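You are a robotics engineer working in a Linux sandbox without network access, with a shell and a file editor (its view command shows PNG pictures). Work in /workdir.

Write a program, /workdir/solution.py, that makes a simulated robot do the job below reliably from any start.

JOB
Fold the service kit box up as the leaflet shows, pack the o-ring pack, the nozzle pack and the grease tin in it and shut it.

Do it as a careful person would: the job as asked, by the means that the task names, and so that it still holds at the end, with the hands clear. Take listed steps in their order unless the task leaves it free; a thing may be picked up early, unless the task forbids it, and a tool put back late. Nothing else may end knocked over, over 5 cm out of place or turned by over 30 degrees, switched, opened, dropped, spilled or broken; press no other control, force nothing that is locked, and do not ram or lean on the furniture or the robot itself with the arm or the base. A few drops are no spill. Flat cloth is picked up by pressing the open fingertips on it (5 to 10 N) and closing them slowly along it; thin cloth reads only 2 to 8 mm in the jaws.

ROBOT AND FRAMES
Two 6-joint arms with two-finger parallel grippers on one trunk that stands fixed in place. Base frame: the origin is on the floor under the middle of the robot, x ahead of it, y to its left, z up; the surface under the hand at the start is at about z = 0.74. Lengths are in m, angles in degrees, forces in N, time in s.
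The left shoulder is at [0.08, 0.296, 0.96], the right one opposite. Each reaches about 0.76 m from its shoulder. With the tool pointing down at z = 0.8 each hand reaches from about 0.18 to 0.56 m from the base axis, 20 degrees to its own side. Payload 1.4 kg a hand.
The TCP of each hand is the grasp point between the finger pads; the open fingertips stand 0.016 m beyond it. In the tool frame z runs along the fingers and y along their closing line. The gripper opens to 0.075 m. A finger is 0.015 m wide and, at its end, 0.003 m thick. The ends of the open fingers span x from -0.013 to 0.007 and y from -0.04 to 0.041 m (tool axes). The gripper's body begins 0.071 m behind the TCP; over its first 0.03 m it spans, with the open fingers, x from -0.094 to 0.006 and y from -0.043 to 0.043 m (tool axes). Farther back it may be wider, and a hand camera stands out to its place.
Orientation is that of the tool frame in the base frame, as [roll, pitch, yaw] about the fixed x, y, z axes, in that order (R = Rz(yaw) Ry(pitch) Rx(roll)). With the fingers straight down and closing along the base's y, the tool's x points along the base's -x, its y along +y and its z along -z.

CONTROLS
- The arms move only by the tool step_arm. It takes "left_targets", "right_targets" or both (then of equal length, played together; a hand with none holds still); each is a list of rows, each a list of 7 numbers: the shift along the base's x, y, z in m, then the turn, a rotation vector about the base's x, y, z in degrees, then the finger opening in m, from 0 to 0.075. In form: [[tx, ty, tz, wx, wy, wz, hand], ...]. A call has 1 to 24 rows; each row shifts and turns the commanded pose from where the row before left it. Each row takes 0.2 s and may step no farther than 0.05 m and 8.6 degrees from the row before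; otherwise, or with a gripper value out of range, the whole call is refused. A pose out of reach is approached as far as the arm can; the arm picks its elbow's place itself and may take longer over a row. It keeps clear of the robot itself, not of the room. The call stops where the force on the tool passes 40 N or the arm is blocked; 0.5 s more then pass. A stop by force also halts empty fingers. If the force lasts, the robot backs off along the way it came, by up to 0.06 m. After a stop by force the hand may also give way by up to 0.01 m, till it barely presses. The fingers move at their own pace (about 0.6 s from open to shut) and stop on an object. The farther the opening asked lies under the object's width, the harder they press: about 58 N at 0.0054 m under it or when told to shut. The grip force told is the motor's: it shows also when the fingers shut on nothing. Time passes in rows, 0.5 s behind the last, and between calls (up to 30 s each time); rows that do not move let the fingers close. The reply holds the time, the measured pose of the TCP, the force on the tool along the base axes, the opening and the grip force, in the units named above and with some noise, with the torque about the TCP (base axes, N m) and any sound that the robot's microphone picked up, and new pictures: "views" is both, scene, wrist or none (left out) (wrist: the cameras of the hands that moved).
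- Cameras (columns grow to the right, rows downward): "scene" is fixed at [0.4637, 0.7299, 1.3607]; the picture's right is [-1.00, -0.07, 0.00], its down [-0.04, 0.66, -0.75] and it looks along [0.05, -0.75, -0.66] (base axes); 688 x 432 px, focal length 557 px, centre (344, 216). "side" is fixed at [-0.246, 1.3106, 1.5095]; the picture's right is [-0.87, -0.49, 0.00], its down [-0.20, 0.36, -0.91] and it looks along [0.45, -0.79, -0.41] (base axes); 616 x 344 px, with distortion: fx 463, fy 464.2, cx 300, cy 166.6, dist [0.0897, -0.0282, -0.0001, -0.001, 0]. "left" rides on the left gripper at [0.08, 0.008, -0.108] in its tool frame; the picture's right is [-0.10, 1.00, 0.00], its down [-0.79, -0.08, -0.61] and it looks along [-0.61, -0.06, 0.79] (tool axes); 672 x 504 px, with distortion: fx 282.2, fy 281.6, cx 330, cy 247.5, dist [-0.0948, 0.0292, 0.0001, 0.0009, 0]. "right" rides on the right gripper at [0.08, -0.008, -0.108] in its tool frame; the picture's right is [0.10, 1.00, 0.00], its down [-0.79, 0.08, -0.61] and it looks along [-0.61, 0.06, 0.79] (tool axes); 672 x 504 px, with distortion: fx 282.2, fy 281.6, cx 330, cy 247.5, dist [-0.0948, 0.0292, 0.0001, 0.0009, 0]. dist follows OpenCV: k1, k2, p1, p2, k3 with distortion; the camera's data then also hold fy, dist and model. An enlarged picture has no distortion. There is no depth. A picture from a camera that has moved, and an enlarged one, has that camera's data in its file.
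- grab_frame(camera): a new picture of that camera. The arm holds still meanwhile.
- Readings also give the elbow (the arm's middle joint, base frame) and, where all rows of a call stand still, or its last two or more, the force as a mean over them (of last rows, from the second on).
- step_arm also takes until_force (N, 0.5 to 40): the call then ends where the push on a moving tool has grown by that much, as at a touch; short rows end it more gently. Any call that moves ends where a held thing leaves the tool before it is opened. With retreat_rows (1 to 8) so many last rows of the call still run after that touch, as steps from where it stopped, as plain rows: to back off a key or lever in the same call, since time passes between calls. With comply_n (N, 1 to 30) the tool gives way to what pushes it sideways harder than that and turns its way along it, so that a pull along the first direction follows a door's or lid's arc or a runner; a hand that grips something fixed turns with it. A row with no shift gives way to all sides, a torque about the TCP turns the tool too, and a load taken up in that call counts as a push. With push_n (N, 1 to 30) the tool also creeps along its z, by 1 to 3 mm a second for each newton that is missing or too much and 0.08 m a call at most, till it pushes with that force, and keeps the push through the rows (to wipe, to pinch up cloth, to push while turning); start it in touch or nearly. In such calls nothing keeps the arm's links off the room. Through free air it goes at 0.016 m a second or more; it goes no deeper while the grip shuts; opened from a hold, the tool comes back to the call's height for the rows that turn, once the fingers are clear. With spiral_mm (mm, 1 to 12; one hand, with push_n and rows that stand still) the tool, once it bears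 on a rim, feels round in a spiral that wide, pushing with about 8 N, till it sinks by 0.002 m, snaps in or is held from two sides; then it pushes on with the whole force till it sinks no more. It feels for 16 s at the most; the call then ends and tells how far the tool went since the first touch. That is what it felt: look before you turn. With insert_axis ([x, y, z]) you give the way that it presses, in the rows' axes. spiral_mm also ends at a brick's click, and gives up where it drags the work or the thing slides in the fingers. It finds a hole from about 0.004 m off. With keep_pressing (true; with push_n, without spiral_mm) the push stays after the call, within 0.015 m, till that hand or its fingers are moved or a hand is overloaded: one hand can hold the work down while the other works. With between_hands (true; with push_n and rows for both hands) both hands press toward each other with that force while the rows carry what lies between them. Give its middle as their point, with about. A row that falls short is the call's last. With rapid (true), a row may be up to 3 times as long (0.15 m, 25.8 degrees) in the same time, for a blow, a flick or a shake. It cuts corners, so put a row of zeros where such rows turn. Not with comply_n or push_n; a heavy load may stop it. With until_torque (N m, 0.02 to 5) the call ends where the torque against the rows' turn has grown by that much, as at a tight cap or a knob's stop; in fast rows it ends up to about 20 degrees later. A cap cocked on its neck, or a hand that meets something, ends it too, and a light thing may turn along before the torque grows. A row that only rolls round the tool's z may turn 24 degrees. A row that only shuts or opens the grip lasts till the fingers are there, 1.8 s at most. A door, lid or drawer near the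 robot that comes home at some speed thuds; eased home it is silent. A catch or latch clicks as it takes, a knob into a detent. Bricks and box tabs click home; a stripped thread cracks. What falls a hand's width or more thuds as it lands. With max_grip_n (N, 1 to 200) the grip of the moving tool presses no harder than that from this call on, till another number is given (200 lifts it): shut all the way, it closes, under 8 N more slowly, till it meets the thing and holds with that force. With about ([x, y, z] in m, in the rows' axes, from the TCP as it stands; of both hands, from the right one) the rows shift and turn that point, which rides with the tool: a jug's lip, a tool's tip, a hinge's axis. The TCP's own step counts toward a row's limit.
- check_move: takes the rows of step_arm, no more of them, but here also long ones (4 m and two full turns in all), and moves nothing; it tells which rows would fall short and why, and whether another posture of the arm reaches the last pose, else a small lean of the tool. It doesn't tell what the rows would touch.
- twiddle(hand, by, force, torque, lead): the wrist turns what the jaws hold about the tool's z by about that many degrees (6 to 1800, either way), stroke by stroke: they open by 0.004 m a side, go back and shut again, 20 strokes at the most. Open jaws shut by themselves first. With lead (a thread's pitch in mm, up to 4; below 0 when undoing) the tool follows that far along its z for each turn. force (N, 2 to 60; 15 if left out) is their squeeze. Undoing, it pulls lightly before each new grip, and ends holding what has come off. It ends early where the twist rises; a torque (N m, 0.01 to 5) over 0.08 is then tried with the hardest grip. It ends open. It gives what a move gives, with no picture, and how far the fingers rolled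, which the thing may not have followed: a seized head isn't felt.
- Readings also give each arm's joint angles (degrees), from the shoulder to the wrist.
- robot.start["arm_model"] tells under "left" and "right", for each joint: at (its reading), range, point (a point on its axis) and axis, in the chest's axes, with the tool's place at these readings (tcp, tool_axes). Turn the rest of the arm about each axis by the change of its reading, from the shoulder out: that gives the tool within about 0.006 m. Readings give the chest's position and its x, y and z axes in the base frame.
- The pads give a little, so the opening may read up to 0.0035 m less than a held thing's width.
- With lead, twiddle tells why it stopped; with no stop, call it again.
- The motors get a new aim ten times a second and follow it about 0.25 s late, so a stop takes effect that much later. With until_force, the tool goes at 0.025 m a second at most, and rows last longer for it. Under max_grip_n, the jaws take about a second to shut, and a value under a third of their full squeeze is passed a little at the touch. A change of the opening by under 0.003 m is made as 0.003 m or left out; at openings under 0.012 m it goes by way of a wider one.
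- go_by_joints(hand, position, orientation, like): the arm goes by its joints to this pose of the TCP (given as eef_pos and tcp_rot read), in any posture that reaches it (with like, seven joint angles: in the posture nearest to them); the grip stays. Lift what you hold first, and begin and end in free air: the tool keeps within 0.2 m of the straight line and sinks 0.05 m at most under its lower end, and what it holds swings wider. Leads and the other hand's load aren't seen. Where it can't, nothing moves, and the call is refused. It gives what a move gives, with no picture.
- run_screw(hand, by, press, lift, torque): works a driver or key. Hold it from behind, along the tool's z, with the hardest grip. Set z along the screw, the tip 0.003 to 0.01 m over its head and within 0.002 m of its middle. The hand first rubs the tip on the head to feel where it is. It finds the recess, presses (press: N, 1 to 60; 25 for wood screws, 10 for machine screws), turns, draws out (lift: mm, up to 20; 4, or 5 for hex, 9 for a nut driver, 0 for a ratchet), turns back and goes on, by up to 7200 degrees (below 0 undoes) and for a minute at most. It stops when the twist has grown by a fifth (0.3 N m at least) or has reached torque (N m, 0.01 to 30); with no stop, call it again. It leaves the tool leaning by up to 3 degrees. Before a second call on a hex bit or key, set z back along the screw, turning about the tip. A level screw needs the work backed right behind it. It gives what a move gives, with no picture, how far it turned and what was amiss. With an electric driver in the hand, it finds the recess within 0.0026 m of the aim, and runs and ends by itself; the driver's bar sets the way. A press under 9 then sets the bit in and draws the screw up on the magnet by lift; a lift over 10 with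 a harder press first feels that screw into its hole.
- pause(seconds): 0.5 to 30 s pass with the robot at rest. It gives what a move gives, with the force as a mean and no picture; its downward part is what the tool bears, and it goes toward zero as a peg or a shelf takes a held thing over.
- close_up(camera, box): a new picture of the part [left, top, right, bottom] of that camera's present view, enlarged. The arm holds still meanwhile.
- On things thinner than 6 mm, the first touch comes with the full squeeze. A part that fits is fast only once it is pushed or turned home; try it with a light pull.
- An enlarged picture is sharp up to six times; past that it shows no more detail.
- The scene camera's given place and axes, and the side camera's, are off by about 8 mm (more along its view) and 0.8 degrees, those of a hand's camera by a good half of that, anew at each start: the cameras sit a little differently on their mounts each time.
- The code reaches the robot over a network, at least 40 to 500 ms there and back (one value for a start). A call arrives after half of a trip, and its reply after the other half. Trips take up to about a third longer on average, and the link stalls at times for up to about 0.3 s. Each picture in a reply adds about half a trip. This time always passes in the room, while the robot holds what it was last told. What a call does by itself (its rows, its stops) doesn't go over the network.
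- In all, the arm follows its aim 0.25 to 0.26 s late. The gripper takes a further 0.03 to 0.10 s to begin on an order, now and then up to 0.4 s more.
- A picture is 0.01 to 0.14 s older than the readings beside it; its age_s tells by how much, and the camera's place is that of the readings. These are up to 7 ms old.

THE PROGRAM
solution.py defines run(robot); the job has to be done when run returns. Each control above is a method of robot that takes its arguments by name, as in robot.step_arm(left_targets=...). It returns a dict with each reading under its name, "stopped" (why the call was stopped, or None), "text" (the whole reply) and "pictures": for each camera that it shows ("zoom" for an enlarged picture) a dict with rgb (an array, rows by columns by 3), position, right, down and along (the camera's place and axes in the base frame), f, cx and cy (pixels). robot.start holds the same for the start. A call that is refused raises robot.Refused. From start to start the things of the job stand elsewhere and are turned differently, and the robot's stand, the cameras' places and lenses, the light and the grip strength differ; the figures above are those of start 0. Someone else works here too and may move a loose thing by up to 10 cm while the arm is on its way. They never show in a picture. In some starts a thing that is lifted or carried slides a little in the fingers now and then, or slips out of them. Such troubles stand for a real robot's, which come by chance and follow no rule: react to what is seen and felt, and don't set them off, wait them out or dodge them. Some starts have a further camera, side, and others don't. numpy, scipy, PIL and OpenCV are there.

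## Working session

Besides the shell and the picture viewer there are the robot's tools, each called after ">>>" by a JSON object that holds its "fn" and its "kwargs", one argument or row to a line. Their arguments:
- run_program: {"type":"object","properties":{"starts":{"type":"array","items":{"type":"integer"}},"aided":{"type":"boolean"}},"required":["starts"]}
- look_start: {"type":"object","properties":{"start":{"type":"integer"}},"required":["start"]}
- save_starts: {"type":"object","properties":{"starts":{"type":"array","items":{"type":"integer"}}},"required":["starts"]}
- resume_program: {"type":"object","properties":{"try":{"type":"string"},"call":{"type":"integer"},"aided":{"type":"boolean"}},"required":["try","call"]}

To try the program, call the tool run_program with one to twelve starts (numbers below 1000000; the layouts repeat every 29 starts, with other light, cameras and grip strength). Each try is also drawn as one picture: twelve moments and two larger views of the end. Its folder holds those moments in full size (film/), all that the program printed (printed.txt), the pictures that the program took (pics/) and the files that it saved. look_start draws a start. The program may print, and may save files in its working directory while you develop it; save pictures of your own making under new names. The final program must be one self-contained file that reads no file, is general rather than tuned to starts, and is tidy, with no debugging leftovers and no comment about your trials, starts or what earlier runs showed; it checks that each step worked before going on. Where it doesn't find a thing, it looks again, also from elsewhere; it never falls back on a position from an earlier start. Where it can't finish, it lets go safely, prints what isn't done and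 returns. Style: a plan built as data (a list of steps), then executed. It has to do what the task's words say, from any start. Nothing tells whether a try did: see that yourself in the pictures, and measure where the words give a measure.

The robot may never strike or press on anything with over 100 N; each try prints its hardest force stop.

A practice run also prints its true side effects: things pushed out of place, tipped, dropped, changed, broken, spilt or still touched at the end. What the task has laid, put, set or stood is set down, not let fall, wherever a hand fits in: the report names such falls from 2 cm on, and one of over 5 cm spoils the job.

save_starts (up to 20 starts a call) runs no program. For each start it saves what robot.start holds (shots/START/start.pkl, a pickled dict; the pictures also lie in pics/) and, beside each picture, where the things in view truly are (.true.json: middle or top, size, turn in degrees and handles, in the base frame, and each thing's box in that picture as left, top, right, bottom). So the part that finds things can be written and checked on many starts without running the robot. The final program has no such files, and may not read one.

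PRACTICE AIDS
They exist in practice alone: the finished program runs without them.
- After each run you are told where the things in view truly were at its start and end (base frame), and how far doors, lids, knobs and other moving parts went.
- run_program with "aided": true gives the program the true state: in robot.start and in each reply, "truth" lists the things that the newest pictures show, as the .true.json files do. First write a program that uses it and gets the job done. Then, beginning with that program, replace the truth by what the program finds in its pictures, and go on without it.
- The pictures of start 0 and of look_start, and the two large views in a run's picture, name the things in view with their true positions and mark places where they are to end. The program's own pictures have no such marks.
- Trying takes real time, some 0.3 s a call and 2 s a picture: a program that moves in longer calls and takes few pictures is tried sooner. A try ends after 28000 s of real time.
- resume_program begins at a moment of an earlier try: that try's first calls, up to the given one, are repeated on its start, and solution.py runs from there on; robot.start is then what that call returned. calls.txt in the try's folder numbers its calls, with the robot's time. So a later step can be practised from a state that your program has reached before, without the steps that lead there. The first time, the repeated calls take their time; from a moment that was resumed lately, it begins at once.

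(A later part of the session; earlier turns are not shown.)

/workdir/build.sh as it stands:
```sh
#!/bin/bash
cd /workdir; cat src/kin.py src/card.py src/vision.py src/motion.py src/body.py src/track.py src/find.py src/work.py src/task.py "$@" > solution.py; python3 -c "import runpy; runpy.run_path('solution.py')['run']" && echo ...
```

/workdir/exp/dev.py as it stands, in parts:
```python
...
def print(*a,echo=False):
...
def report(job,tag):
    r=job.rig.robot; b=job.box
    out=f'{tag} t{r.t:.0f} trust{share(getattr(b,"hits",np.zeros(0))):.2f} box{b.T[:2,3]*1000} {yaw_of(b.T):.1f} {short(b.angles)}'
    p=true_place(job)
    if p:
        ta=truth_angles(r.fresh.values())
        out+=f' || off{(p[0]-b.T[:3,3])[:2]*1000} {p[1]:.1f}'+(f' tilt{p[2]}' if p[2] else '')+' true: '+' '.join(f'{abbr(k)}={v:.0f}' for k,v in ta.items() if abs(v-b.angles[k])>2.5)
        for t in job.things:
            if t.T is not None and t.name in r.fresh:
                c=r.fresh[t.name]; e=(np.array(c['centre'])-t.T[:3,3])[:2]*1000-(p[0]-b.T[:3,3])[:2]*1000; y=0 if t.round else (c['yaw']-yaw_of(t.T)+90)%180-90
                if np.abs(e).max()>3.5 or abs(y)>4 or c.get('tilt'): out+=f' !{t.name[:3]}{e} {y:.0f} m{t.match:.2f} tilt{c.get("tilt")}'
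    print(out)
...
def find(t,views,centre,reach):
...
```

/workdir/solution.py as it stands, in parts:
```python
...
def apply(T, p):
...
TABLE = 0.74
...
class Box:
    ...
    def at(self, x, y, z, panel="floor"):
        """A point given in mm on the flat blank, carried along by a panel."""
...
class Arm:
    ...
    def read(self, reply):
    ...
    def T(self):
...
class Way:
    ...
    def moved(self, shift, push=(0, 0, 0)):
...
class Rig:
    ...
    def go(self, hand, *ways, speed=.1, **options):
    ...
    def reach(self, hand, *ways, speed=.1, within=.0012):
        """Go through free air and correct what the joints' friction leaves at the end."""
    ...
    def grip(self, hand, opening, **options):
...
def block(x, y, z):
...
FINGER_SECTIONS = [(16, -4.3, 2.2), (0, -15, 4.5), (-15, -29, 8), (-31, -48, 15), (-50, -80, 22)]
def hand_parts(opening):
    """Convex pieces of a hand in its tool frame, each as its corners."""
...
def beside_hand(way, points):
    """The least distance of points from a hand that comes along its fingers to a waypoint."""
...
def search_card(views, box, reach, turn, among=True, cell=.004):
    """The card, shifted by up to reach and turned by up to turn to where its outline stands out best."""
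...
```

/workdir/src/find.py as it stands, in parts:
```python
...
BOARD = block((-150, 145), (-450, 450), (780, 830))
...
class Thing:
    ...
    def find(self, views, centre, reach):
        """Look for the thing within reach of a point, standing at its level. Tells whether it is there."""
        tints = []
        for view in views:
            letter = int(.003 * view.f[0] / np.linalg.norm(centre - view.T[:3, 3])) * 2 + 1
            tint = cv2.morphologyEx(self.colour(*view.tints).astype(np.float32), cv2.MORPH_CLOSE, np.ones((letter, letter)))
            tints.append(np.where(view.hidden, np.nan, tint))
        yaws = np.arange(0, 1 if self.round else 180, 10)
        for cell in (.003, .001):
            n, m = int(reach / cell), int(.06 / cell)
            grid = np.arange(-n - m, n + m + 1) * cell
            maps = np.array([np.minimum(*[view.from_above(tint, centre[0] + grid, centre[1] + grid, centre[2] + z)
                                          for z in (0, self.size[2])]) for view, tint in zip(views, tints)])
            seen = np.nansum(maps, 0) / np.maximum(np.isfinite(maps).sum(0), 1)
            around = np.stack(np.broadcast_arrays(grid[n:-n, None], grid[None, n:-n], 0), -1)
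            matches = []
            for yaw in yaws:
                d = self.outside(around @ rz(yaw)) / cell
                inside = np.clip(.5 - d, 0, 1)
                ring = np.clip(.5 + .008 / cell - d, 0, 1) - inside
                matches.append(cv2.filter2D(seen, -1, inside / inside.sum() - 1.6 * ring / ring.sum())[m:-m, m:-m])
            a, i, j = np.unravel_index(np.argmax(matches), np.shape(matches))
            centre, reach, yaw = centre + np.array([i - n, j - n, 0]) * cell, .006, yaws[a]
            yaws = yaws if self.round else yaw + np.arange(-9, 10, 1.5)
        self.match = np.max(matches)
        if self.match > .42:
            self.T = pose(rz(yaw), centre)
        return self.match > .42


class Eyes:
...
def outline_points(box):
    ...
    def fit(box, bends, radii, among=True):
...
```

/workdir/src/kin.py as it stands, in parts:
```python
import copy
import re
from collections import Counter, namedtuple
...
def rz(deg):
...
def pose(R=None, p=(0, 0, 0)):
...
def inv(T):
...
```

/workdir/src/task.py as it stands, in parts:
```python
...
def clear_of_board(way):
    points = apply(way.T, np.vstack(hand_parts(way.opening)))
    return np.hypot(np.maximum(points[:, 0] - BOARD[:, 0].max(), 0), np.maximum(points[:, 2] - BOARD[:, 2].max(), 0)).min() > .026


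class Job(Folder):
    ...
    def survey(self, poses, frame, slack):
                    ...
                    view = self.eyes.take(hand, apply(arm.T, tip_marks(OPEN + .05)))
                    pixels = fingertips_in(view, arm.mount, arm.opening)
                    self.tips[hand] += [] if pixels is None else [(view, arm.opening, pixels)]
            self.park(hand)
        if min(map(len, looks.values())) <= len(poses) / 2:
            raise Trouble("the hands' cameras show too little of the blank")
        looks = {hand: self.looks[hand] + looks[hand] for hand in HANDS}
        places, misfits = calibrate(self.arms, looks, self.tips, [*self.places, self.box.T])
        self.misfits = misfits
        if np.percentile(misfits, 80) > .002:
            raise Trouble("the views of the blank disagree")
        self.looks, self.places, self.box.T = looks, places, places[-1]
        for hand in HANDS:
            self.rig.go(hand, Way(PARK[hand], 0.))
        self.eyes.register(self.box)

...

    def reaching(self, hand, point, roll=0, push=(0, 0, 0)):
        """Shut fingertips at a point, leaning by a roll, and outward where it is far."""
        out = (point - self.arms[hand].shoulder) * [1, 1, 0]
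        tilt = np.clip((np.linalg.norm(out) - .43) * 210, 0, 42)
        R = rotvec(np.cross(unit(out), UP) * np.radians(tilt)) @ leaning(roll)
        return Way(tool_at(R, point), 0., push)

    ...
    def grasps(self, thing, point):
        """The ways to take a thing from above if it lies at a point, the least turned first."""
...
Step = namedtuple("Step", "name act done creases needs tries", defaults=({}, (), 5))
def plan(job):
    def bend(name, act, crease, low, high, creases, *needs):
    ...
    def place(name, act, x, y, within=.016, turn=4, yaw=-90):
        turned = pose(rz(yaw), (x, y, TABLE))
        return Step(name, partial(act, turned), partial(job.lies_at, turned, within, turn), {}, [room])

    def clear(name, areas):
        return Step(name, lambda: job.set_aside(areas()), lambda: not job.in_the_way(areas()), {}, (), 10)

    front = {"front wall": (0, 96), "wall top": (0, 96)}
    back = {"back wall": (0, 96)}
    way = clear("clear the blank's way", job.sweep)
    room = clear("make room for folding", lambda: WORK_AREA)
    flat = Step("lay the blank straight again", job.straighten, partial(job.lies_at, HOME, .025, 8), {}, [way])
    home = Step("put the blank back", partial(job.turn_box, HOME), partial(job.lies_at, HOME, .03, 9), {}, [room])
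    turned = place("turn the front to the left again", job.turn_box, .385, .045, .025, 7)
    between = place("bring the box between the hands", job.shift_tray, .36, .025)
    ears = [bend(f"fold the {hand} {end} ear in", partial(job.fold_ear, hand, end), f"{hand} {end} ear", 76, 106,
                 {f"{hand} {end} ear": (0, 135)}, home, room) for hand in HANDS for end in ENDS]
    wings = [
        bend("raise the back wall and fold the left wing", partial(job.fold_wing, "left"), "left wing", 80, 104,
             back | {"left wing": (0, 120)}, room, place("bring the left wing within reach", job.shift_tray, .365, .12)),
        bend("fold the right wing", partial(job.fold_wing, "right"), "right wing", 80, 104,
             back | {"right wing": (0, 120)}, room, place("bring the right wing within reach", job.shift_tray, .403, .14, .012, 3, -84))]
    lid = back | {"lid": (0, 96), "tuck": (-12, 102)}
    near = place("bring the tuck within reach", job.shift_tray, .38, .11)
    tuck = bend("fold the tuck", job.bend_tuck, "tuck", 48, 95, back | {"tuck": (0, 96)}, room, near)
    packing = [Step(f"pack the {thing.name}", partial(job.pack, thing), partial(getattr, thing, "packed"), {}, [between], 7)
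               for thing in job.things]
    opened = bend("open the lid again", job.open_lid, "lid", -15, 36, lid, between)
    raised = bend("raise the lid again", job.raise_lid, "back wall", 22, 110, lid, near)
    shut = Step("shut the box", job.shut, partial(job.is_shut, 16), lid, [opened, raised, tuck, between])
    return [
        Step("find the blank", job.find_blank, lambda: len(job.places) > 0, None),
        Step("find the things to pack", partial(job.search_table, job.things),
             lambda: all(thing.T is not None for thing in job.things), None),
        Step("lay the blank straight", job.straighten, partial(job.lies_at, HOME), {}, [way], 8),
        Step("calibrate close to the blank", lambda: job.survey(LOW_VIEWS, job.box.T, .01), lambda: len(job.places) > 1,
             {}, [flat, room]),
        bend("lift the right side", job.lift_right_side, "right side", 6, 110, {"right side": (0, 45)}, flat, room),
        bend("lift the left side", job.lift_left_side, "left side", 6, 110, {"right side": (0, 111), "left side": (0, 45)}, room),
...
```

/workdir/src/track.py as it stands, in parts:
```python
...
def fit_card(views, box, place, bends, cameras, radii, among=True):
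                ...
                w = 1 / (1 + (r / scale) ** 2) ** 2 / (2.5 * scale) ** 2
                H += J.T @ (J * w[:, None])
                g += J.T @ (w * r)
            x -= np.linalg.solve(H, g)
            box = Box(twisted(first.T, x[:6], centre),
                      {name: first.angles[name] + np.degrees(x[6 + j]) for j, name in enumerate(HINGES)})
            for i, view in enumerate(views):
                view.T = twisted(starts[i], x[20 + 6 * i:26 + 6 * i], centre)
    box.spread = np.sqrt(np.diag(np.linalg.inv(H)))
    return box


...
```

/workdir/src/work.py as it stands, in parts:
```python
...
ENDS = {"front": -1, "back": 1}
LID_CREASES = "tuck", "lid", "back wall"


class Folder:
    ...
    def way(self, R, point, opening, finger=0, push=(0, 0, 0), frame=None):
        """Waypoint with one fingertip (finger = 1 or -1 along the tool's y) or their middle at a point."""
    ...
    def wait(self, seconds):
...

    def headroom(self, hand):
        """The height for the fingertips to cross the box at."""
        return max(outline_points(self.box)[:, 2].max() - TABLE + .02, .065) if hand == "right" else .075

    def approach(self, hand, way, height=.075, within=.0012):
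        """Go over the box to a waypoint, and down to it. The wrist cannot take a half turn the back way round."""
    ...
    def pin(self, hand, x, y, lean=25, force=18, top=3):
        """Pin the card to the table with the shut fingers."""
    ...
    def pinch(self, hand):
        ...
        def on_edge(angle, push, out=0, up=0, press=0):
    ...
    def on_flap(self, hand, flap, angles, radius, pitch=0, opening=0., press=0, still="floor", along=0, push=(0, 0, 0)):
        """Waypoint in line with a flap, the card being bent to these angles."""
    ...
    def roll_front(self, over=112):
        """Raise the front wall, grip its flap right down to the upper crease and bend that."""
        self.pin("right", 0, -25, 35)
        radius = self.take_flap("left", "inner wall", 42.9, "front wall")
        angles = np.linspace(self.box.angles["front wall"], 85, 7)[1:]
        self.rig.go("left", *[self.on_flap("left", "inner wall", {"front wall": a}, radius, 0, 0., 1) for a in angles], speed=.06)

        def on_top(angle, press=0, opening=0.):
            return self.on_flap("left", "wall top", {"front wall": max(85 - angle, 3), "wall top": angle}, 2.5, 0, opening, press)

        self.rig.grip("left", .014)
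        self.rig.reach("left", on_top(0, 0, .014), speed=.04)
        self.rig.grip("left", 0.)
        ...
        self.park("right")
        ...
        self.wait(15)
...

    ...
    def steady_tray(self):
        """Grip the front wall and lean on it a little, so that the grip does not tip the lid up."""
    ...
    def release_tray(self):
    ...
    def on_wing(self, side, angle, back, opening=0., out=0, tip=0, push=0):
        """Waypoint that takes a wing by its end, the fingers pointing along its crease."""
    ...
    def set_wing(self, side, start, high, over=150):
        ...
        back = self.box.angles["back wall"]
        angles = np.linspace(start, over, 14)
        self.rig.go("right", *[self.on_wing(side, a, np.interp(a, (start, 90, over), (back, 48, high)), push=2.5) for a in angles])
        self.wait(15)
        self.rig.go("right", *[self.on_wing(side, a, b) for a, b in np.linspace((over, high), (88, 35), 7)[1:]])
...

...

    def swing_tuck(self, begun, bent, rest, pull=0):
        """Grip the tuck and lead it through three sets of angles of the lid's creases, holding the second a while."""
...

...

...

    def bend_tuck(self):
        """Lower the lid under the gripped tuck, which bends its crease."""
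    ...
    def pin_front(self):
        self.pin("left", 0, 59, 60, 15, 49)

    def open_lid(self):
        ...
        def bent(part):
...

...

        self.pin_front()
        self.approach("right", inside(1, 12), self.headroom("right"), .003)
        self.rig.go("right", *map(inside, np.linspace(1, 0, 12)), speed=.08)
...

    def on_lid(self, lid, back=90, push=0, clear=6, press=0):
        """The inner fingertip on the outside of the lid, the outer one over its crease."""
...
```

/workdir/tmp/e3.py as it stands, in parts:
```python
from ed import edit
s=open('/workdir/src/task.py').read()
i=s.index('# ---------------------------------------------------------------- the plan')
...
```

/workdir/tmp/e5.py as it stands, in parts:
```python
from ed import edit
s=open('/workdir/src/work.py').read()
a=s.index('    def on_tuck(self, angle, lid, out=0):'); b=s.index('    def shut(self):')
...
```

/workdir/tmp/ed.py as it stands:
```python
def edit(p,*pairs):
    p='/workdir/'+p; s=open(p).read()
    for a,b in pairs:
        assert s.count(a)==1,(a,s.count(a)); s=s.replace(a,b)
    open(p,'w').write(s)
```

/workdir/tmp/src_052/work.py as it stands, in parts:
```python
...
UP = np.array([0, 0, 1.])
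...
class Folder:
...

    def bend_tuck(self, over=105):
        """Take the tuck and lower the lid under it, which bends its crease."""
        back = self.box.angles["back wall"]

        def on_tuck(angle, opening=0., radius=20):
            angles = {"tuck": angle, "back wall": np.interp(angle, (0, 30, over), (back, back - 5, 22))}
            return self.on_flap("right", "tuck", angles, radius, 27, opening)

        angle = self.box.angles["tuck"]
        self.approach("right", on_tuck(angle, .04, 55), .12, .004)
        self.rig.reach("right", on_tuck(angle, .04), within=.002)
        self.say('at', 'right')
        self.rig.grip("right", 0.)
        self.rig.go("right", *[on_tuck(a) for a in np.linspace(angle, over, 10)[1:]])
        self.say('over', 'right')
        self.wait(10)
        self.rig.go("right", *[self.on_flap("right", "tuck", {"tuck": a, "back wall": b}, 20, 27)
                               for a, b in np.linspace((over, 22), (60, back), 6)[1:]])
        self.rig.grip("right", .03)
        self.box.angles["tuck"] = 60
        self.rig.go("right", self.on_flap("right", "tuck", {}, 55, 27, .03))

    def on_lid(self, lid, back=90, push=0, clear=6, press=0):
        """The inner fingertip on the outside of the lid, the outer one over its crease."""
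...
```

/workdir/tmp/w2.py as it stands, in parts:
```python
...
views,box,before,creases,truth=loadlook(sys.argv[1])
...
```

```bash
cd /workdir/tmp; cat > e1.py <<'EOF'
from ed import edit
s=open('/workdir/src/work.py').read()
old=open('/workdir/runs/095_start39/solution.py').read()
a=s.index('    def swing_tuck('); b=s.index('    def on_lid(')
new='''    def bend_tuck(self, over=105):
        """Take the tuck and lower the lid under it, which bends its crease."""
        angle, back = self.box.angles["tuck"], self.box.angles["back wall"]

        def on_tuck(angle, back, opening=0., radius=20):
            return self.on_flap("right", "tuck", {"tuck": angle, "back wall": back}, radius, 27, opening)

        def bending(angle, *more):
            return on_tuck(angle, np.interp(angle, (0, 30, over), (back, back - 5, 22)), *more)

        self.steady_tray()
        self.approach("right", bending(angle, .06, 55), .12, .004)
        self.rig.reach("right", bending(angle, .06), within=.002)
        self.pinch("right")
        self.rig.go("right", *map(bending, np.linspace(angle, over, 10)[1:]))
        self.wait(10)
        self.rig.go("right", *[on_tuck(a, b) for a, b in np.linspace((over, 22), (60, back), 6)[1:]])
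        self.rig.grip("right", .03)
        self.rig.go("right", on_tuck(60, back, .03, 55))
        self.box.angles["tuck"] = 60
        self.release_tray()

'''
open('/workdir/src/work.py','w').write(s[:a]+new+s[b:])
hr='''    def headroom(self, hand):
        """The height for the fingertips to cross the box at."""
        return max(outline_points(self.box)[:, 2].max() - TABLE + .02, .065) if hand == "right" else .075

'''
edit('src/work.py',('LID_CREASES = "tuck", "lid", "back wall"\n',''),(hr,''),('        self.pin_front()\n','        self.pin("left", 0, 59, 60, 15, 49)\n'))
edit('src/task.py',('    def reaching(self, hand',hr+'    def reaching(self, hand'),
('        self.misfits = misfits\n',''),
('''    lid = back | {"lid": (0, 96), "tuck": (-12, 102)}
    near = place("bring the tuck within reach", job.shift_tray, .38, .11)
    tuck = bend("fold the tuck", job.bend_tuck, "tuck", 48, 95, back | {"tuck": (0, 96)}, room, near)
''','''    tuck = bend("fold the tuck", job.bend_tuck, "tuck", 48, 95,
                back | {"tuck": (0, 96)}, room, place("bring the tuck within reach", job.shift_tray, .38, .11))
'''),('''    opened = bend("open the lid again", job.open_lid, "lid", -15, 36, lid, between)
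    raised = bend("raise the lid again", job.raise_lid, "back wall", 22, 110, lid, near)
    shut = Step("shut the box", job.shut, partial(job.is_shut, 16), lid, [opened, raised, tuck, between])
''','''    lid = back | {"lid": (0, 96), "tuck": (-12, 102)}
    shut = Step("shut the box", job.shut, partial(job.is_shut, 16), lid, [between])
'''))
edit('src/find.py',('''        self.match = np.max(matches)
        if self.match > .42:
            self.T = pose(rz(yaw), centre)
        return self.match > .42
''','''        found = np.max(matches) > .42
        if found:
            self.T = pose(rz(yaw), centre)
        return found
'''))
edit('src/track.py',('    box.spread = np.sqrt(np.diag(np.linalg.inv(H)))\n',''))
edit('src/kin.py',('import copy\n','''"""Fold the service kit box, pack the three things in it and shut it.

A model of the hinged card is fitted to the pictures after every step. The plan at the end of
the file lists the steps, each with what it needs and with the check that tells whether it is done.
"""

import copy
'''))
EOF
python3 e1.py; cd ..; grep -n "\.spread\|\.match\b\|misfits" src/*.py exp/dev.py | cut -c1-140; sed -i 's/ m{t.match:.2f}//g' exp/dev.py; ./build.sh; diff runs/095_start39/solution.py solution.py | grep -v "^<" | head -150; awk 'length>130' solution.py | wc -l; python3 -m pyflakes solution.py 2>&1 | head
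```

```text
src/task.py:80:        places, misfits = calibrate(self.arms, looks, self.tips, [*self.places, self.box.T])
src/task.py:81:        if np.percentile(misfits, 80) > .002:
src/track.py:254:    def misfits(x):
src/track.py:271:        _, seen, pixels = misfits(x)
src/track.py:277:    moved, seen, _ = misfits(x)
exp/dev.py:99:                if np.abs(e).max()>3.5 or abs(y)>4 or c.get('tilt'): out+=f' !{t.name[:3]}{e} {y:.0f} m{t.match:.2f} tilt{c.ge
exp/dev.py:120:    finally: print('  survey',[len(v) for v in job.looks.values()],[len(v) for v in job.tips.values()],getattr(job,'misfits',
exp/dev.py:124:    if len(views)==1 or reach>.2: print(f'    {t.name} m{t.match:.2f}',t.T[:3,3]*1000 if ok else None,f'{yaw_of(t.T):.0f}' if
built
0a1,6
> """Fold the service kit box, pack the three things in it and shut it.
> 
> A model of the hinged card is fitted to the pictures after every step. The plan at the end of
> the file lists the steps, each with what it needs and with the check that tells whether it is done.
> """
> 
755d760
956,957c961,962
---
>         found = np.max(matches) > .42
>         if found:
959c964
---
>         return found
1518c1523
---
>         angle, back = self.box.angles["tuck"], self.box.angles["back wall"]
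1520,1522c1525,1529
---
>         def on_tuck(angle, back, opening=0., radius=20):
>             return self.on_flap("right", "tuck", {"tuck": angle, "back wall": back}, radius, 27, opening)
> 
>         def bending(angle, *more):
>             return on_tuck(angle, np.interp(angle, (0, 30, over), (back, back - 5, 22)), *more)
1524d1530
1526,1527c1532,1533
---
>         self.approach("right", bending(angle, .06, 55), .12, .004)
>         self.rig.reach("right", bending(angle, .06), within=.002)
1529c1535
---
>         self.rig.go("right", *map(bending, np.linspace(angle, over, 10)[1:]))
1531,1532c1537
---
>         self.rig.go("right", *[on_tuck(a, b) for a, b in np.linspace((over, 22), (60, back), 6)[1:]])
1533a1539
>         self.rig.go("right", on_tuck(60, back, .03, 55))
1535d1540
1576c1581,1584
---
>         """Push the tuck inward while the lid goes down, till it is behind the front wall.
> 
>         The fingertip tends to slide toward the crease, so it starts near the edge.
>         """
1578,1580c1586,1590
---
>         self.rig.go("left", here, here.moved(-.04 * here.T[:3, 2]), self.on_tuck(angle, lid, 30, 25), self.on_tuck(angle, lid, 30, 5))
>         bending = [self.on_tuck(a, lid + 1, radius) for a, radius in np.linspace((angle, 30), (98, 26), 5)]
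>         self.rig.go("left", *bending, speed=.03)
>         self.rig.follow("left", bending[-1:], .03, .002, (3, 5, 2))
>         for lid, radius in ((66, 25), (70, 25), (74, 24), (78, 19)):
1595a1606,1613
>     def press_lid(self):
>         """Press a lid that has stopped short down by its front."""
>         _, y, z = apply(inv(self.frame), self.box.at(225, 0, 0, "lid")) * 1000
>         self.approach("left", self.way(leaning(-15, 5), (0, y, z + 12), 0.), within=.002)
>         self.rig.follow("left", [self.way(leaning(-15, 5), (0, 42, 46), 0., 0, -2 * UP)], .03, .002, (2, 2, 6))
>         self.let_go("left")
>         self.box.angles |= {"lid": 93, "back wall": 89, "tuck": 86}
> 
1675d1692
1730a1748,1751
>     def headroom(self, hand):
>         """The height for the fingertips to cross the box at."""
>         return max(outline_points(self.box)[:, 2].max() - TABLE + .02, .065) if hand == "right" else .075
> 
1824,1827d1844
1901c1918,1919
---
>     def is_shut(self, within):
>         """Whether the tuck is in and the lid is level within so many degrees."""
1903c1921
---
>         return angles["back wall"] > 80 and angles["back wall"] + angles["lid"] > 180 - within and angles["tuck"] > 45
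1938c1956
---
>     wings = [
1942,1944c1960,1962
---
>              back | {"right wing": (0, 120)}, room, place("bring the right wing within reach", job.shift_tray, .403, .14, .012, 3, -84))]
>     tuck = bend("fold the tuck", job.bend_tuck, "tuck", 48, 95,
>                 back | {"tuck": (0, 96)}, room, place("bring the tuck within reach", job.shift_tray, .38, .11))
1946a1965,1966
>     lid = back | {"lid": (0, 96), "tuck": (-12, 102)}
>     shut = Step("shut the box", job.shut, partial(job.is_shut, 16), lid, [between])
1963c1983,1984
---
>         *wings,
>         tuck,
1965c1986,1987
---
>         shut,
>         Step("press the lid home", job.press_lid, partial(job.is_shut, 3), lid, [shut], 3),
2007,2173d2028
7
python3.13: No module named pyflakes
```

```bash
cd /workdir/tmp; cat > e1.py <<'EOF'
from ed import edit
s=open('/workdir/src/task.py').read()
a=s.index('    wings = ['); b=s.index('    packing = [')
s=s[:a]+s[b:]
open('/workdir/src/task.py','w').write(s)
edit('src/task.py',('''        *wings,
        tuck,
''','''        bend("raise the back wall and fold the left wing", partial(job.fold_wing, "left"), "left wing", 80, 104,
             back | {"left wing": (0, 120)}, room, place("bring the left wing within reach", job.shift_tray, .365, .12)),
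        bend("fold the right wing", partial(job.fold_wing, "right"), "right wing", 80, 104, back | {"right wing": (0, 120)},
             room, place("bring the right wing within reach", job.shift_tray, .403, .14, .012, 3, -84)),
        bend("fold the tuck", job.bend_tuck, "tuck", 48, 95,
             back | {"tuck": (0, 96)}, room, place("bring the tuck within reach", job.shift_tray, .38, .11)),
'''),('''    lid = back | {"lid": (0, 96), "tuck": (-12, 102)}
''',''),('''    back = {"back wall": (0, 96)}
''','''    back = {"back wall": (0, 96)}
    lid = back | {"lid": (0, 96), "tuck": (-12, 102)}
'''))
EOF
python3 e1.py; cd ..; ./build.sh; awk 'length>126 {print FILENAME": "FNR": "length": "$0}' src/*.py
```

```text
built
src/find.py: 190: 130:         return box, box.bent({name: before[name] for name in branch}), box.bent({name: .62 * box.angles[name] for name in branch})
src/find.py: 201: 133:             placed = fit(search_card(views, shape, reach, turn, steady) if reach else shape, loose, [.008, .005, .003, .002], steady)
src/task.py: 27: 130:     return np.hypot(np.maximum(points[:, 0] - BOARD[:, 0].max(), 0), np.maximum(points[:, 2] - BOARD[:, 2].max(), 0)).min() > .026
src/task.py: 202: 136:             return 3 * free + 5 * min(max(beside_hand(way, card) for way in self.grasps(thing, end)), .02) - np.linalg.norm(end - start)
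src/task.py: 259: 129:             spots = block(np.arange(385, 540, 10), np.arange(185, 256, 10) if hand == "left" else np.arange(-335, -200, 10), 740)
src/task.py: 356: 130:         bend("lift the left side", job.lift_left_side, "left side", 6, 110, {"right side": (0, 111), "left side": (0, 45)}, room),
src/work.py: 63: 132:         self.rig.go(hand, self.way(R, (x, y, touch - 2), opening), self.way(R, (x, y, touch), opening, push=-force * UP), speed=.02)
src/work.py: 113: 130:             self.rig.go(hand, *[on_edge(a, 4) for a in np.linspace(top, 15, 8)], on_edge(10, 0), on_edge(10, 0, 15, 1), speed=.07)
src/work.py: 226: 129:         finger = np.array([(x, -s * y, z - 16) for z, flare, thick in FINGER_SECTIONS for x in (flare, 6.5) for y in (0, thick)])
src/work.py: 278: 130:         self.rig.go("left", *[self.on_flap("left", "inner wall", {"front wall": a}, radius, 0, 0., 1) for a in angles], speed=.06)
src/work.py: 281: 130:             return self.on_flap("left", "wall top", {"front wall": max(85 - angle, 3), "wall top": angle}, 2.5, 0, opening, press)
src/work.py: 300: 141:         for angles, speed in (([self.box.angles["wall top"] - 28], .01), ((55, 70), .03), ((85, 95, 105, 115, 130), .03), ((145, 158), .03)):
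src/work.py: 408: 131:         self.rig.go("right", *[self.on_wing(side, a, np.interp(a, (start, 90, over), (back, 48, high)), push=2.5) for a in angles])
src/work.py: 492: 134:         self.rig.go("left", here, here.moved(-.04 * here.T[:3, 2]), self.on_tuck(angle, lid, 30, 25), self.on_tuck(angle, lid, 30, 5))
```

```bash
cd /workdir/tmp; cat > e1.py <<'EOF'
from ed import edit
edit('src/find.py',
('''        return box, box.bent({name: before[name] for name in branch}), box.bent({name: .62 * box.angles[name] for name in branch})
''','''        return (box, box.bent({name: before[name] for name in branch}),
                box.bent({name: .62 * box.angles[name] for name in branch}))
'''),
('''            placed = fit(search_card(views, shape, reach, turn, steady) if reach else shape, loose, [.008, .005, .003, .002], steady)
''','''            rough = search_card(views, shape, reach, turn, steady) if reach else shape
            placed = fit(rough, loose, [.008, .005, .003, .002], steady)
'''))
edit('src/task.py',
('''    points = apply(way.T, np.vstack(hand_parts(way.opening)))
    return np.hypot(np.maximum(points[:, 0] - BOARD[:, 0].max(), 0), np.maximum(points[:, 2] - BOARD[:, 2].max(), 0)).min() > .026
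''','''    x, _, z = np.maximum(apply(way.T, np.vstack(hand_parts(way.opening))) - BOARD.max(0), 0).T
    return np.hypot(x, z).min() > .026
'''),
('''            return 3 * free + 5 * min(max(beside_hand(way, card) for way in self.grasps(thing, end)), .02) - np.linalg.norm(end - start)
''','''            beside = min(max(beside_hand(way, card) for way in self.grasps(thing, end)), .02)
            return 3 * free + 5 * beside - np.linalg.norm(end - start)
'''),
('''            spots = block(np.arange(385, 540, 10), np.arange(185, 256, 10) if hand == "left" else np.arange(-335, -200, 10), 740)
''','''            ys = np.arange(185, 256, 10) if hand == "left" else np.arange(-335, -200, 10)
            spots = block(np.arange(385, 540, 10), ys, TABLE * 1000)
'''),
('''"left side", 6, 110, {"right side": (0, 111), "left side": (0, 45)}, room),
''','''"left side", 6, 110,
             {"right side": (0, 111), "left side": (0, 45)}, room),
'''))
edit('src/work.py',
('''(x, y, touch - 2), opening), self.way(R, (x, y, touch), opening, push=-force * UP), speed=.02)
''','''(x, y, touch - 2), opening),
                    self.way(R, (x, y, touch), opening, push=-force * UP), speed=.02)
'''),
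('''np.linspace(top, 15, 8)], on_edge(10, 0), on_edge(10, 0, 15, 1), speed=.07)
''','''np.linspace(top, 15, 8)],
                        on_edge(10, 0), on_edge(10, 0, 15, 1), speed=.07)
'''),
('''for z, flare, thick in FINGER_SECTIONS for x in (flare, 6.5) for y in (0, thick)])
''','''for z, flare, thick in FINGER_SECTIONS
                           for x in (flare, 6.5) for y in (0, thick)])
'''),
('''        angles = np.linspace(self.box.angles["front wall"], 85, 7)[1:]
        self.rig.go("left", *[self.on_flap("left", "inner wall", {"front wall": a}, radius, 0, 0., 1) for a in angles], speed=.06)
''','''        self.rig.go("left", *[self.on_flap("left", "inner wall", {"front wall": a}, radius, 0, 0., 1)
                              for a in np.linspace(self.box.angles["front wall"], 85, 7)[1:]], speed=.06)
'''),
('''            return self.on_flap("left", "wall top", {"front wall": max(85 - angle, 3), "wall top": angle}, 2.5, 0, opening, press)
''','''            angles = {"front wall": max(85 - angle, 3), "wall top": angle}
            return self.on_flap("left", "wall top", angles, 2.5, 0, opening, press)
'''),
('''        for angles, speed in (([self.box.angles["wall top"] - 28], .01), ((55, 70), .03), ((85, 95, 105, 115, 130), .03), ((145, 158), .03)):
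''','''        first = self.box.angles["wall top"] - 28
        for angles, speed in (([first], .01), ((55, 70), .03), ((85, 95, 105, 115, 130), .03), ((145, 158), .03)):
'''),
('''        angles = np.linspace(start, over, 14)
        self.rig.go("right", *[self.on_wing(side, a, np.interp(a, (start, 90, over), (back, 48, high)), push=2.5) for a in angles])
''','''        self.rig.go("right", *[self.on_wing(side, a, np.interp(a, (start, 90, over), (back, 48, high)), push=2.5)
                               for a in np.linspace(start, over, 14)])
'''),
('''here.moved(-.04 * here.T[:3, 2]), self.on_tuck(angle, lid, 30, 25), self.on_tuck(angle, lid, 30, 5))
''','''here.moved(-.04 * here.T[:3, 2]),
                    self.on_tuck(angle, lid, 30, 25), self.on_tuck(angle, lid, 30, 5))
'''))
EOF
python3 e1.py; cd ..; python3 -c "print(.74*1000)"; ./build.sh exp/dev.py; cd tmp; timeout 560 python3 dry2.py .375 2>&1 | tail -30; cd ..; ./build.sh; cp solution.py tmp/final_v1.py
```

```text
740.0
built
4 lift the right side 65s arms=32(f-/f-) joint left=6(4) aims=27(rail/wrist)
5 lift the left side 63s arms=45(wrist/rail) table=20(rightrail)
7 stand the left side up 34s table=20(leftrail)
8 fold the left front ear in 42s arms=15(rail/f+) aims=18(b-/f+)
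9 fold the left back ear in 42s arms=10(rail/f-) aims=18(f-/f-)
10 fold the right front ear in 42s arms=15(f-/rail) aims=19(f-/b+)
11 fold the right back ear in 42s arms=10(f+/rail) aims=18(f+/f+)
12 turn the front to the left 21s 
13 lift the front wall 57s arms=50(wrist/wrist)
14 bend the front wall's top 42s shirt=24(left)
15 lock the front wall 71s arms=33(rail/rail)
16 raise the back wall and fold the left wing 36s arms=29(wrist/f-) aims=26(wrist/f-)
17 fold the right wing 34s arms=27(wrist/f+) joint right=6(6) aims=26(wrist/f+)
18 fold the tuck 26s arms=36(body/wrist) aims=36(body/wrist)
22 shut the box 57s arms=35(f+/f+) table=21(rightrail) joint right=9(4) aims=24(f+/f+)
time 728.0000000000032
[[655.0, -64.0], [655.0, 64.0], [483.0, 220.0], [422.0, 234.0], [378.0, 228.0], [306.0, 209.0], [243.0, 159.0], [209.0, 109.0], [197.0, 79.0], [189.0, 16.0], [199.0, -48.0], [266.0, -176.0], [311.0, -244.0], [441.0, -238.0], [511.0, -217.0], [543.0, -200.0], [599.0, -154.0], [622.0, -127.0]]
built
```

>>> {"fn": "run_program", "kwargs": {
  "starts": [20,21,22,23,24,25,26,27,28,118,210,306],
  "aided": false
}}

```text
start 20: the program ran to its end; ended at 1439 s after 789 calls; force stops 0; side effects: none; picture: runs/108_start20/film.png
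truly, at the start (base frame, m): service kit box middle [0.434, -0.012, 0.741], turned -97.0 degrees; o-ring pack middle [0.373, 0.281, 0.749], turned 22.0 degrees; service kit box inside top [0.436, -0.012, 0.743], turned -97.0 degrees; nozzle pack middle [0.27, -0.226, 0.749], turned -7.0 degrees; grease tin middle [0.395, -0.269, 0.749], turned 94.0 degrees; service kit box left front ear middle [0.354, 0.108, 0.741], turned to -0.0 degrees (shut 90.0, open 0.0); service kit box right front ear middle [0.327, -0.109, 0.741], turned to -0.0 degrees (shut 90.0, open 0.0); service kit box inner wall middle [0.292, 0.006, 0.741], turned to 0.0 degrees (shut 90.0, open 0.0); service kit box wall top middle [0.317, 0.003, 0.741], turned to -0.0 degrees (shut 90.0, open 0.0); service kit box front wall middle [0.343, -0.001, 0.741], turned to -0.0 degrees (shut 90.0, open 0.0); service kit box left side middle [0.447, 0.096, 0.741], turned to 0.0 degrees (shut 90.0, open 0.0); service kit box right side middle [0.421, -0.12, 0.741], turned to 0.0 degrees (shut 90.0, open 0.0); service kit box left back ear middle [0.538, 0.085, 0.741], turned to 0.0 degrees (shut 90.0, open 0.0); service kit box right back ear middle [0.511, -0.131, 0.741], turned to 0.0 degrees (shut 90.0, open 0.0); service kit box back wall middle [0.525, -0.023, 0.741], turned to -0.0 degrees (shut 90.0, open 0.0); service kit box left lid wing middle [0.626, 0.064, 0.741], turned to 0.0 degrees (shut 90.0, open 0.0)
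truly, at the end (base frame, m): service kit box middle [0.37, 0.031, 0.741], turned -178.0 degrees; o-ring pack middle [0.397, 0.056, 0.752], turned 2.0 degrees; service kit box inside top [0.37, 0.029, 0.743], turned -178.0 degrees; nozzle pack middle [0.388, 0.003, 0.752], turned 3.0 degrees; grease tin middle [0.323, 0.027, 0.752], turned 97.0 degrees; adjusting knob middle [0.455, -0.52, 0.853], turned -90.0 degrees; service kit box wall top middle [0.368, 0.097, 0.787], turned to 84.6 degrees (shut 90.0, open 0.0); service kit box right front ear middle [0.31, 0.095, 0.764], turned to 89.6 degrees (shut 90.0, open 0.0); service kit box front wall middle [0.368, 0.1, 0.764], turned to 89.4 degrees (shut 90.0, open 0.0); service kit box inner wall middle [0.368, 0.093, 0.765], turned to 94.4 degrees (shut 90.0, open 0.0); service kit box lid flap middle [0.368, 0.089, 0.762], turned to 84.9 degrees (shut 90.0, open 0.0); service kit box left front ear middle [0.426, 0.099, 0.764], turned to 89.6 degrees (shut 90.0, open 0.0); service kit box right back ear middle [0.312, -0.037, 0.764], turned to 89.4 degrees (shut 90.0, open 0.0); service kit box right side middle [0.284, 0.028, 0.764], turned to 89.6 degrees (shut 90.0, open 0.0); service kit box right lid wing middle [0.288, 0.023, 0.766], turned to 87.8 degrees (shut 90.0, open 0.0); service kit box back wall middle [0.373, -0.039, 0.764], turned to 88.1 degrees (shut 90.0, open 0.0)
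truly, parts that move: service kit box left front ear turns from 90 (shut) to 0 (open) degrees: -0 at the start, -7.1 to 153.7 on the way, 89.6 at the end; service kit box right front ear turns from 90 (shut) to 0 (open) degrees: -0 at the start, -7 to 157.5 on the way, 89.6 at the end; service kit box inner wall turns from 90 (shut) to 0 (open) degrees: 0 at the start, 0 to 108.2 on the way, 94.4 at the end; service kit box wall top turns from 90 (shut) to 0 (open) degrees: -0 at the start, -0.3 to 102.3 on the way, 84.6 at the end; service kit box front wall turns from 90 (shut) to 0 (open) degrees: -0 at the start, -0 to 90.6 on the way, 89.4 at the end; service kit box left side turns from 90 (shut) to 0 (open) degrees: 0 at the start, 0 to 139.7 on the way, 88.9 at the end; service kit box right side turns from 90 (shut) to 0 (open) degrees: 0 at the start, -0.1 to 139.6 on the way, 89.6 at the end; service kit box left back ear turns from 90 (shut) to 0 (open) degrees: 0 at the start, -7.4 to 153 on the way, 89.4 at the end
Trouble while trying to make room for folding: the o-ring pack is not held properly
The box is folded, packed and shut.

start 21: the program ran to its end; ended at 1494 s after 820 calls; force stops 0; side effects: none; picture: runs/108_start21/film.png
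truly, at the start (base frame, m): service kit box middle [0.383, 0.038, 0.741], turned -109.0 degrees; o-ring pack middle [0.342, 0.234, 0.749], turned 132.0 degrees; service kit box inside top [0.385, 0.038, 0.743], turned -109.0 degrees; nozzle pack middle [0.508, -0.217, 0.749], turned 163.0 degrees; grease tin middle [0.354, -0.209, 0.749], turned 103.0 degrees; service kit box front wall middle [0.296, 0.068, 0.741], turned to -0.0 degrees (shut 90.0, open 0.0); service kit box wall top middle [0.272, 0.076, 0.741], turned to -0.0 degrees (shut 90.0, open 0.0); service kit box inner wall middle [0.248, 0.085, 0.741], turned to 0.0 degrees (shut 90.0, open 0.0); service kit box right side middle [0.348, -0.065, 0.741], turned to 0.0 degrees (shut 90.0, open 0.0); service kit box left front ear middle [0.329, 0.172, 0.741], turned to -0.0 degrees (shut 90.0, open 0.0); service kit box right front ear middle [0.258, -0.034, 0.741], turned to -0.0 degrees (shut 90.0, open 0.0); service kit box left side middle [0.418, 0.141, 0.741], turned to 0.0 degrees (shut 90.0, open 0.0); service kit box right back ear middle [0.434, -0.095, 0.741], turned to 0.0 degrees (shut 90.0, open 0.0); service kit box back wall middle [0.47, 0.008, 0.741], turned to -0.0 degrees (shut 90.0, open 0.0); service kit box left back ear middle [0.505, 0.111, 0.741], turned to 0.0 degrees (shut 90.0, open 0.0); service kit box right lid wing middle [0.522, -0.114, 0.741], turned to 0.0 degrees (shut 90.0, open 0.0)
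truly, at the end (base frame, m): service kit box middle [0.351, 0.034, 0.741], turned -180.0 degrees; o-ring pack middle [0.385, 0.054, 0.752], turned 173.0 degrees; service kit box inside top [0.351, 0.032, 0.743], turned -180.0 degrees; nozzle pack middle [0.373, 0.003, 0.752], turned -179.0 degrees; grease tin middle [0.305, 0.031, 0.752], turned 102.0 degrees; service kit box wall top middle [0.351, 0.1, 0.787], turned to 88.7 degrees (shut 90.0, open 0.0); service kit box right front ear middle [0.293, 0.1, 0.764], turned to 89.6 degrees (shut 90.0, open 0.0); service kit box front wall middle [0.351, 0.103, 0.764], turned to 89.3 degrees (shut 90.0, open 0.0); adjusting knob middle [0.405, -0.57, 0.853], turned -90.0 degrees; service kit box inner wall middle [0.351, 0.096, 0.765], turned to 90.4 degrees (shut 90.0, open 0.0); service kit box lid flap middle [0.351, 0.093, 0.762], turned to 87.8 degrees (shut 90.0, open 0.0); folded work t-shirt middle [0.379, 0.553, 0.769], turned -89.0 degrees; service kit box left front ear middle [0.409, 0.1, 0.764], turned to 89.6 degrees (shut 90.0, open 0.0); service kit box right side middle [0.264, 0.034, 0.764], turned to 89.4 degrees (shut 90.0, open 0.0); service kit box right lid wing middle [0.268, 0.031, 0.766], turned to 87.6 degrees (shut 90.0, open 0.0); folded work t-shirt middle [0.386, 0.556, 0.749], turned -91.0 degrees
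truly, parts that move: service kit box front wall turns from 90 (shut) to 0 (open) degrees: -0 at the start, -0 to 90.8 on the way, 89.3 at the end; service kit box wall top turns from 90 (shut) to 0 (open) degrees: -0 at the start, -0.1 to 110.7 on the way, 88.7 at the end; service kit box inner wall turns from 90 (shut) to 0 (open) degrees: 0 at the start, 0 to 108.4 on the way, 90.4 at the end; service kit box right side turns from 90 (shut) to 0 (open) degrees: 0 at the start, -0.1 to 139.2 on the way, 89.4 at the end; service kit box left front ear turns from 90 (shut) to 0 (open) degrees: -0 at the start, -6.7 to 155.4 on the way, 89.6 at the end; service kit box right front ear turns from 90 (shut) to 0 (open) degrees: -0 at the start, -6.7 to 154.3 on the way, 89.6 at the end; service kit box left side turns from 90 (shut) to 0 (open) degrees: 0 at the start, 0 to 139.3 on the way, 89 at the end; service kit box right back ear turns from 90 (shut) to 0 (open) degrees: 0 at the start, -6.8 to 151.4 on the way, 90 at the end
The box is folded, packed and shut.

start 22: the program ran to its end; ended at 29 s after 26 calls; force stops 0; side effects: none; picture: runs/108_start22/film.png
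truly, at the start (base frame, m): service kit box middle [0.418, -0.103, 0.741], turned 55.0 degrees; o-ring pack middle [0.374, 0.195, 0.749], turned 84.0 degrees; service kit box inside top [0.416, -0.102, 0.743], turned 55.0 degrees; nozzle pack middle [0.535, -0.342, 0.749], turned 38.0 degrees; grease tin middle [0.417, -0.396, 0.749], turned -169.0 degrees; service kit box lid middle [0.271, -0.001, 0.741], turned to -0.0 degrees (shut 90.0, open 0.0); service kit box lid flap middle [0.204, 0.045, 0.741], turned to 0.0 degrees (shut 90.0, open 0.0); service kit box back wall middle [0.342, -0.05, 0.741], turned to -0.0 degrees (shut 90.0, open 0.0); service kit box left lid wing middle [0.212, -0.081, 0.741], turned to 0.0 degrees (shut 90.0, open 0.0); service kit box right lid wing middle [0.325, 0.082, 0.741], turned to 0.0 degrees (shut 90.0, open 0.0); service kit box left front ear middle [0.433, -0.246, 0.741], turned to -0.0 degrees (shut 90.0, open 0.0); service kit box left side middle [0.355, -0.192, 0.741], turned to 0.0 degrees (shut 90.0, open 0.0); service kit box left back ear middle [0.281, -0.14, 0.741], turned to 0.0 degrees (shut 90.0, open 0.0); service kit box right back ear middle [0.405, 0.039, 0.741], turned to 0.0 degrees (shut 90.0, open 0.0); service kit box right side middle [0.48, -0.013, 0.741], turned to 0.0 degrees (shut 90.0, open 0.0); service kit box front wall middle [0.493, -0.155, 0.741], turned to -0.0 degrees (shut 90.0, open 0.0)
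truly, at the end (base frame, m): service kit box middle [0.418, -0.103, 0.741], turned 55.0 degrees; o-ring pack middle [0.374, 0.195, 0.749], turned 84.0 degrees; service kit box inside top [0.416, -0.102, 0.743], turned 55.0 degrees; nozzle pack middle [0.535, -0.342, 0.749], turned 38.0 degrees; grease tin middle [0.417, -0.396, 0.749], turned -169.0 degrees; service kit box left side middle [0.355, -0.192, 0.741], turned to 0.0 degrees (shut 90.0, open 0.0); service kit box left back ear middle [0.281, -0.14, 0.741], turned to 0.0 degrees (shut 90.0, open 0.0); service kit box left front ear middle [0.433, -0.246, 0.741], turned to -0.0 degrees (shut 90.0, open 0.0); service kit box left lid wing middle [0.212, -0.081, 0.741], turned to 0.0 degrees (shut 90.0, open 0.0); service kit box right lid wing middle [0.325, 0.082, 0.741], turned to 0.0 degrees (shut 90.0, open 0.0); service kit box back wall middle [0.342, -0.05, 0.741], turned to -0.0 degrees (shut 90.0, open 0.0); service kit box lid flap middle [0.204, 0.045, 0.741], turned to 0.0 degrees (shut 90.0, open 0.0); folded work t-shirt middle [0.429, 0.453, 0.769], turned -89.0 degrees; service kit box front wall middle [0.493, -0.155, 0.741], turned to -0.0 degrees (shut 90.0, open 0.0); service kit box lid middle [0.271, -0.001, 0.741], turned to -0.0 degrees (shut 90.0, open 0.0); service kit box wall top middle [0.514, -0.17, 0.741], turned to -0.0 degrees (shut 90.0, open 0.0)
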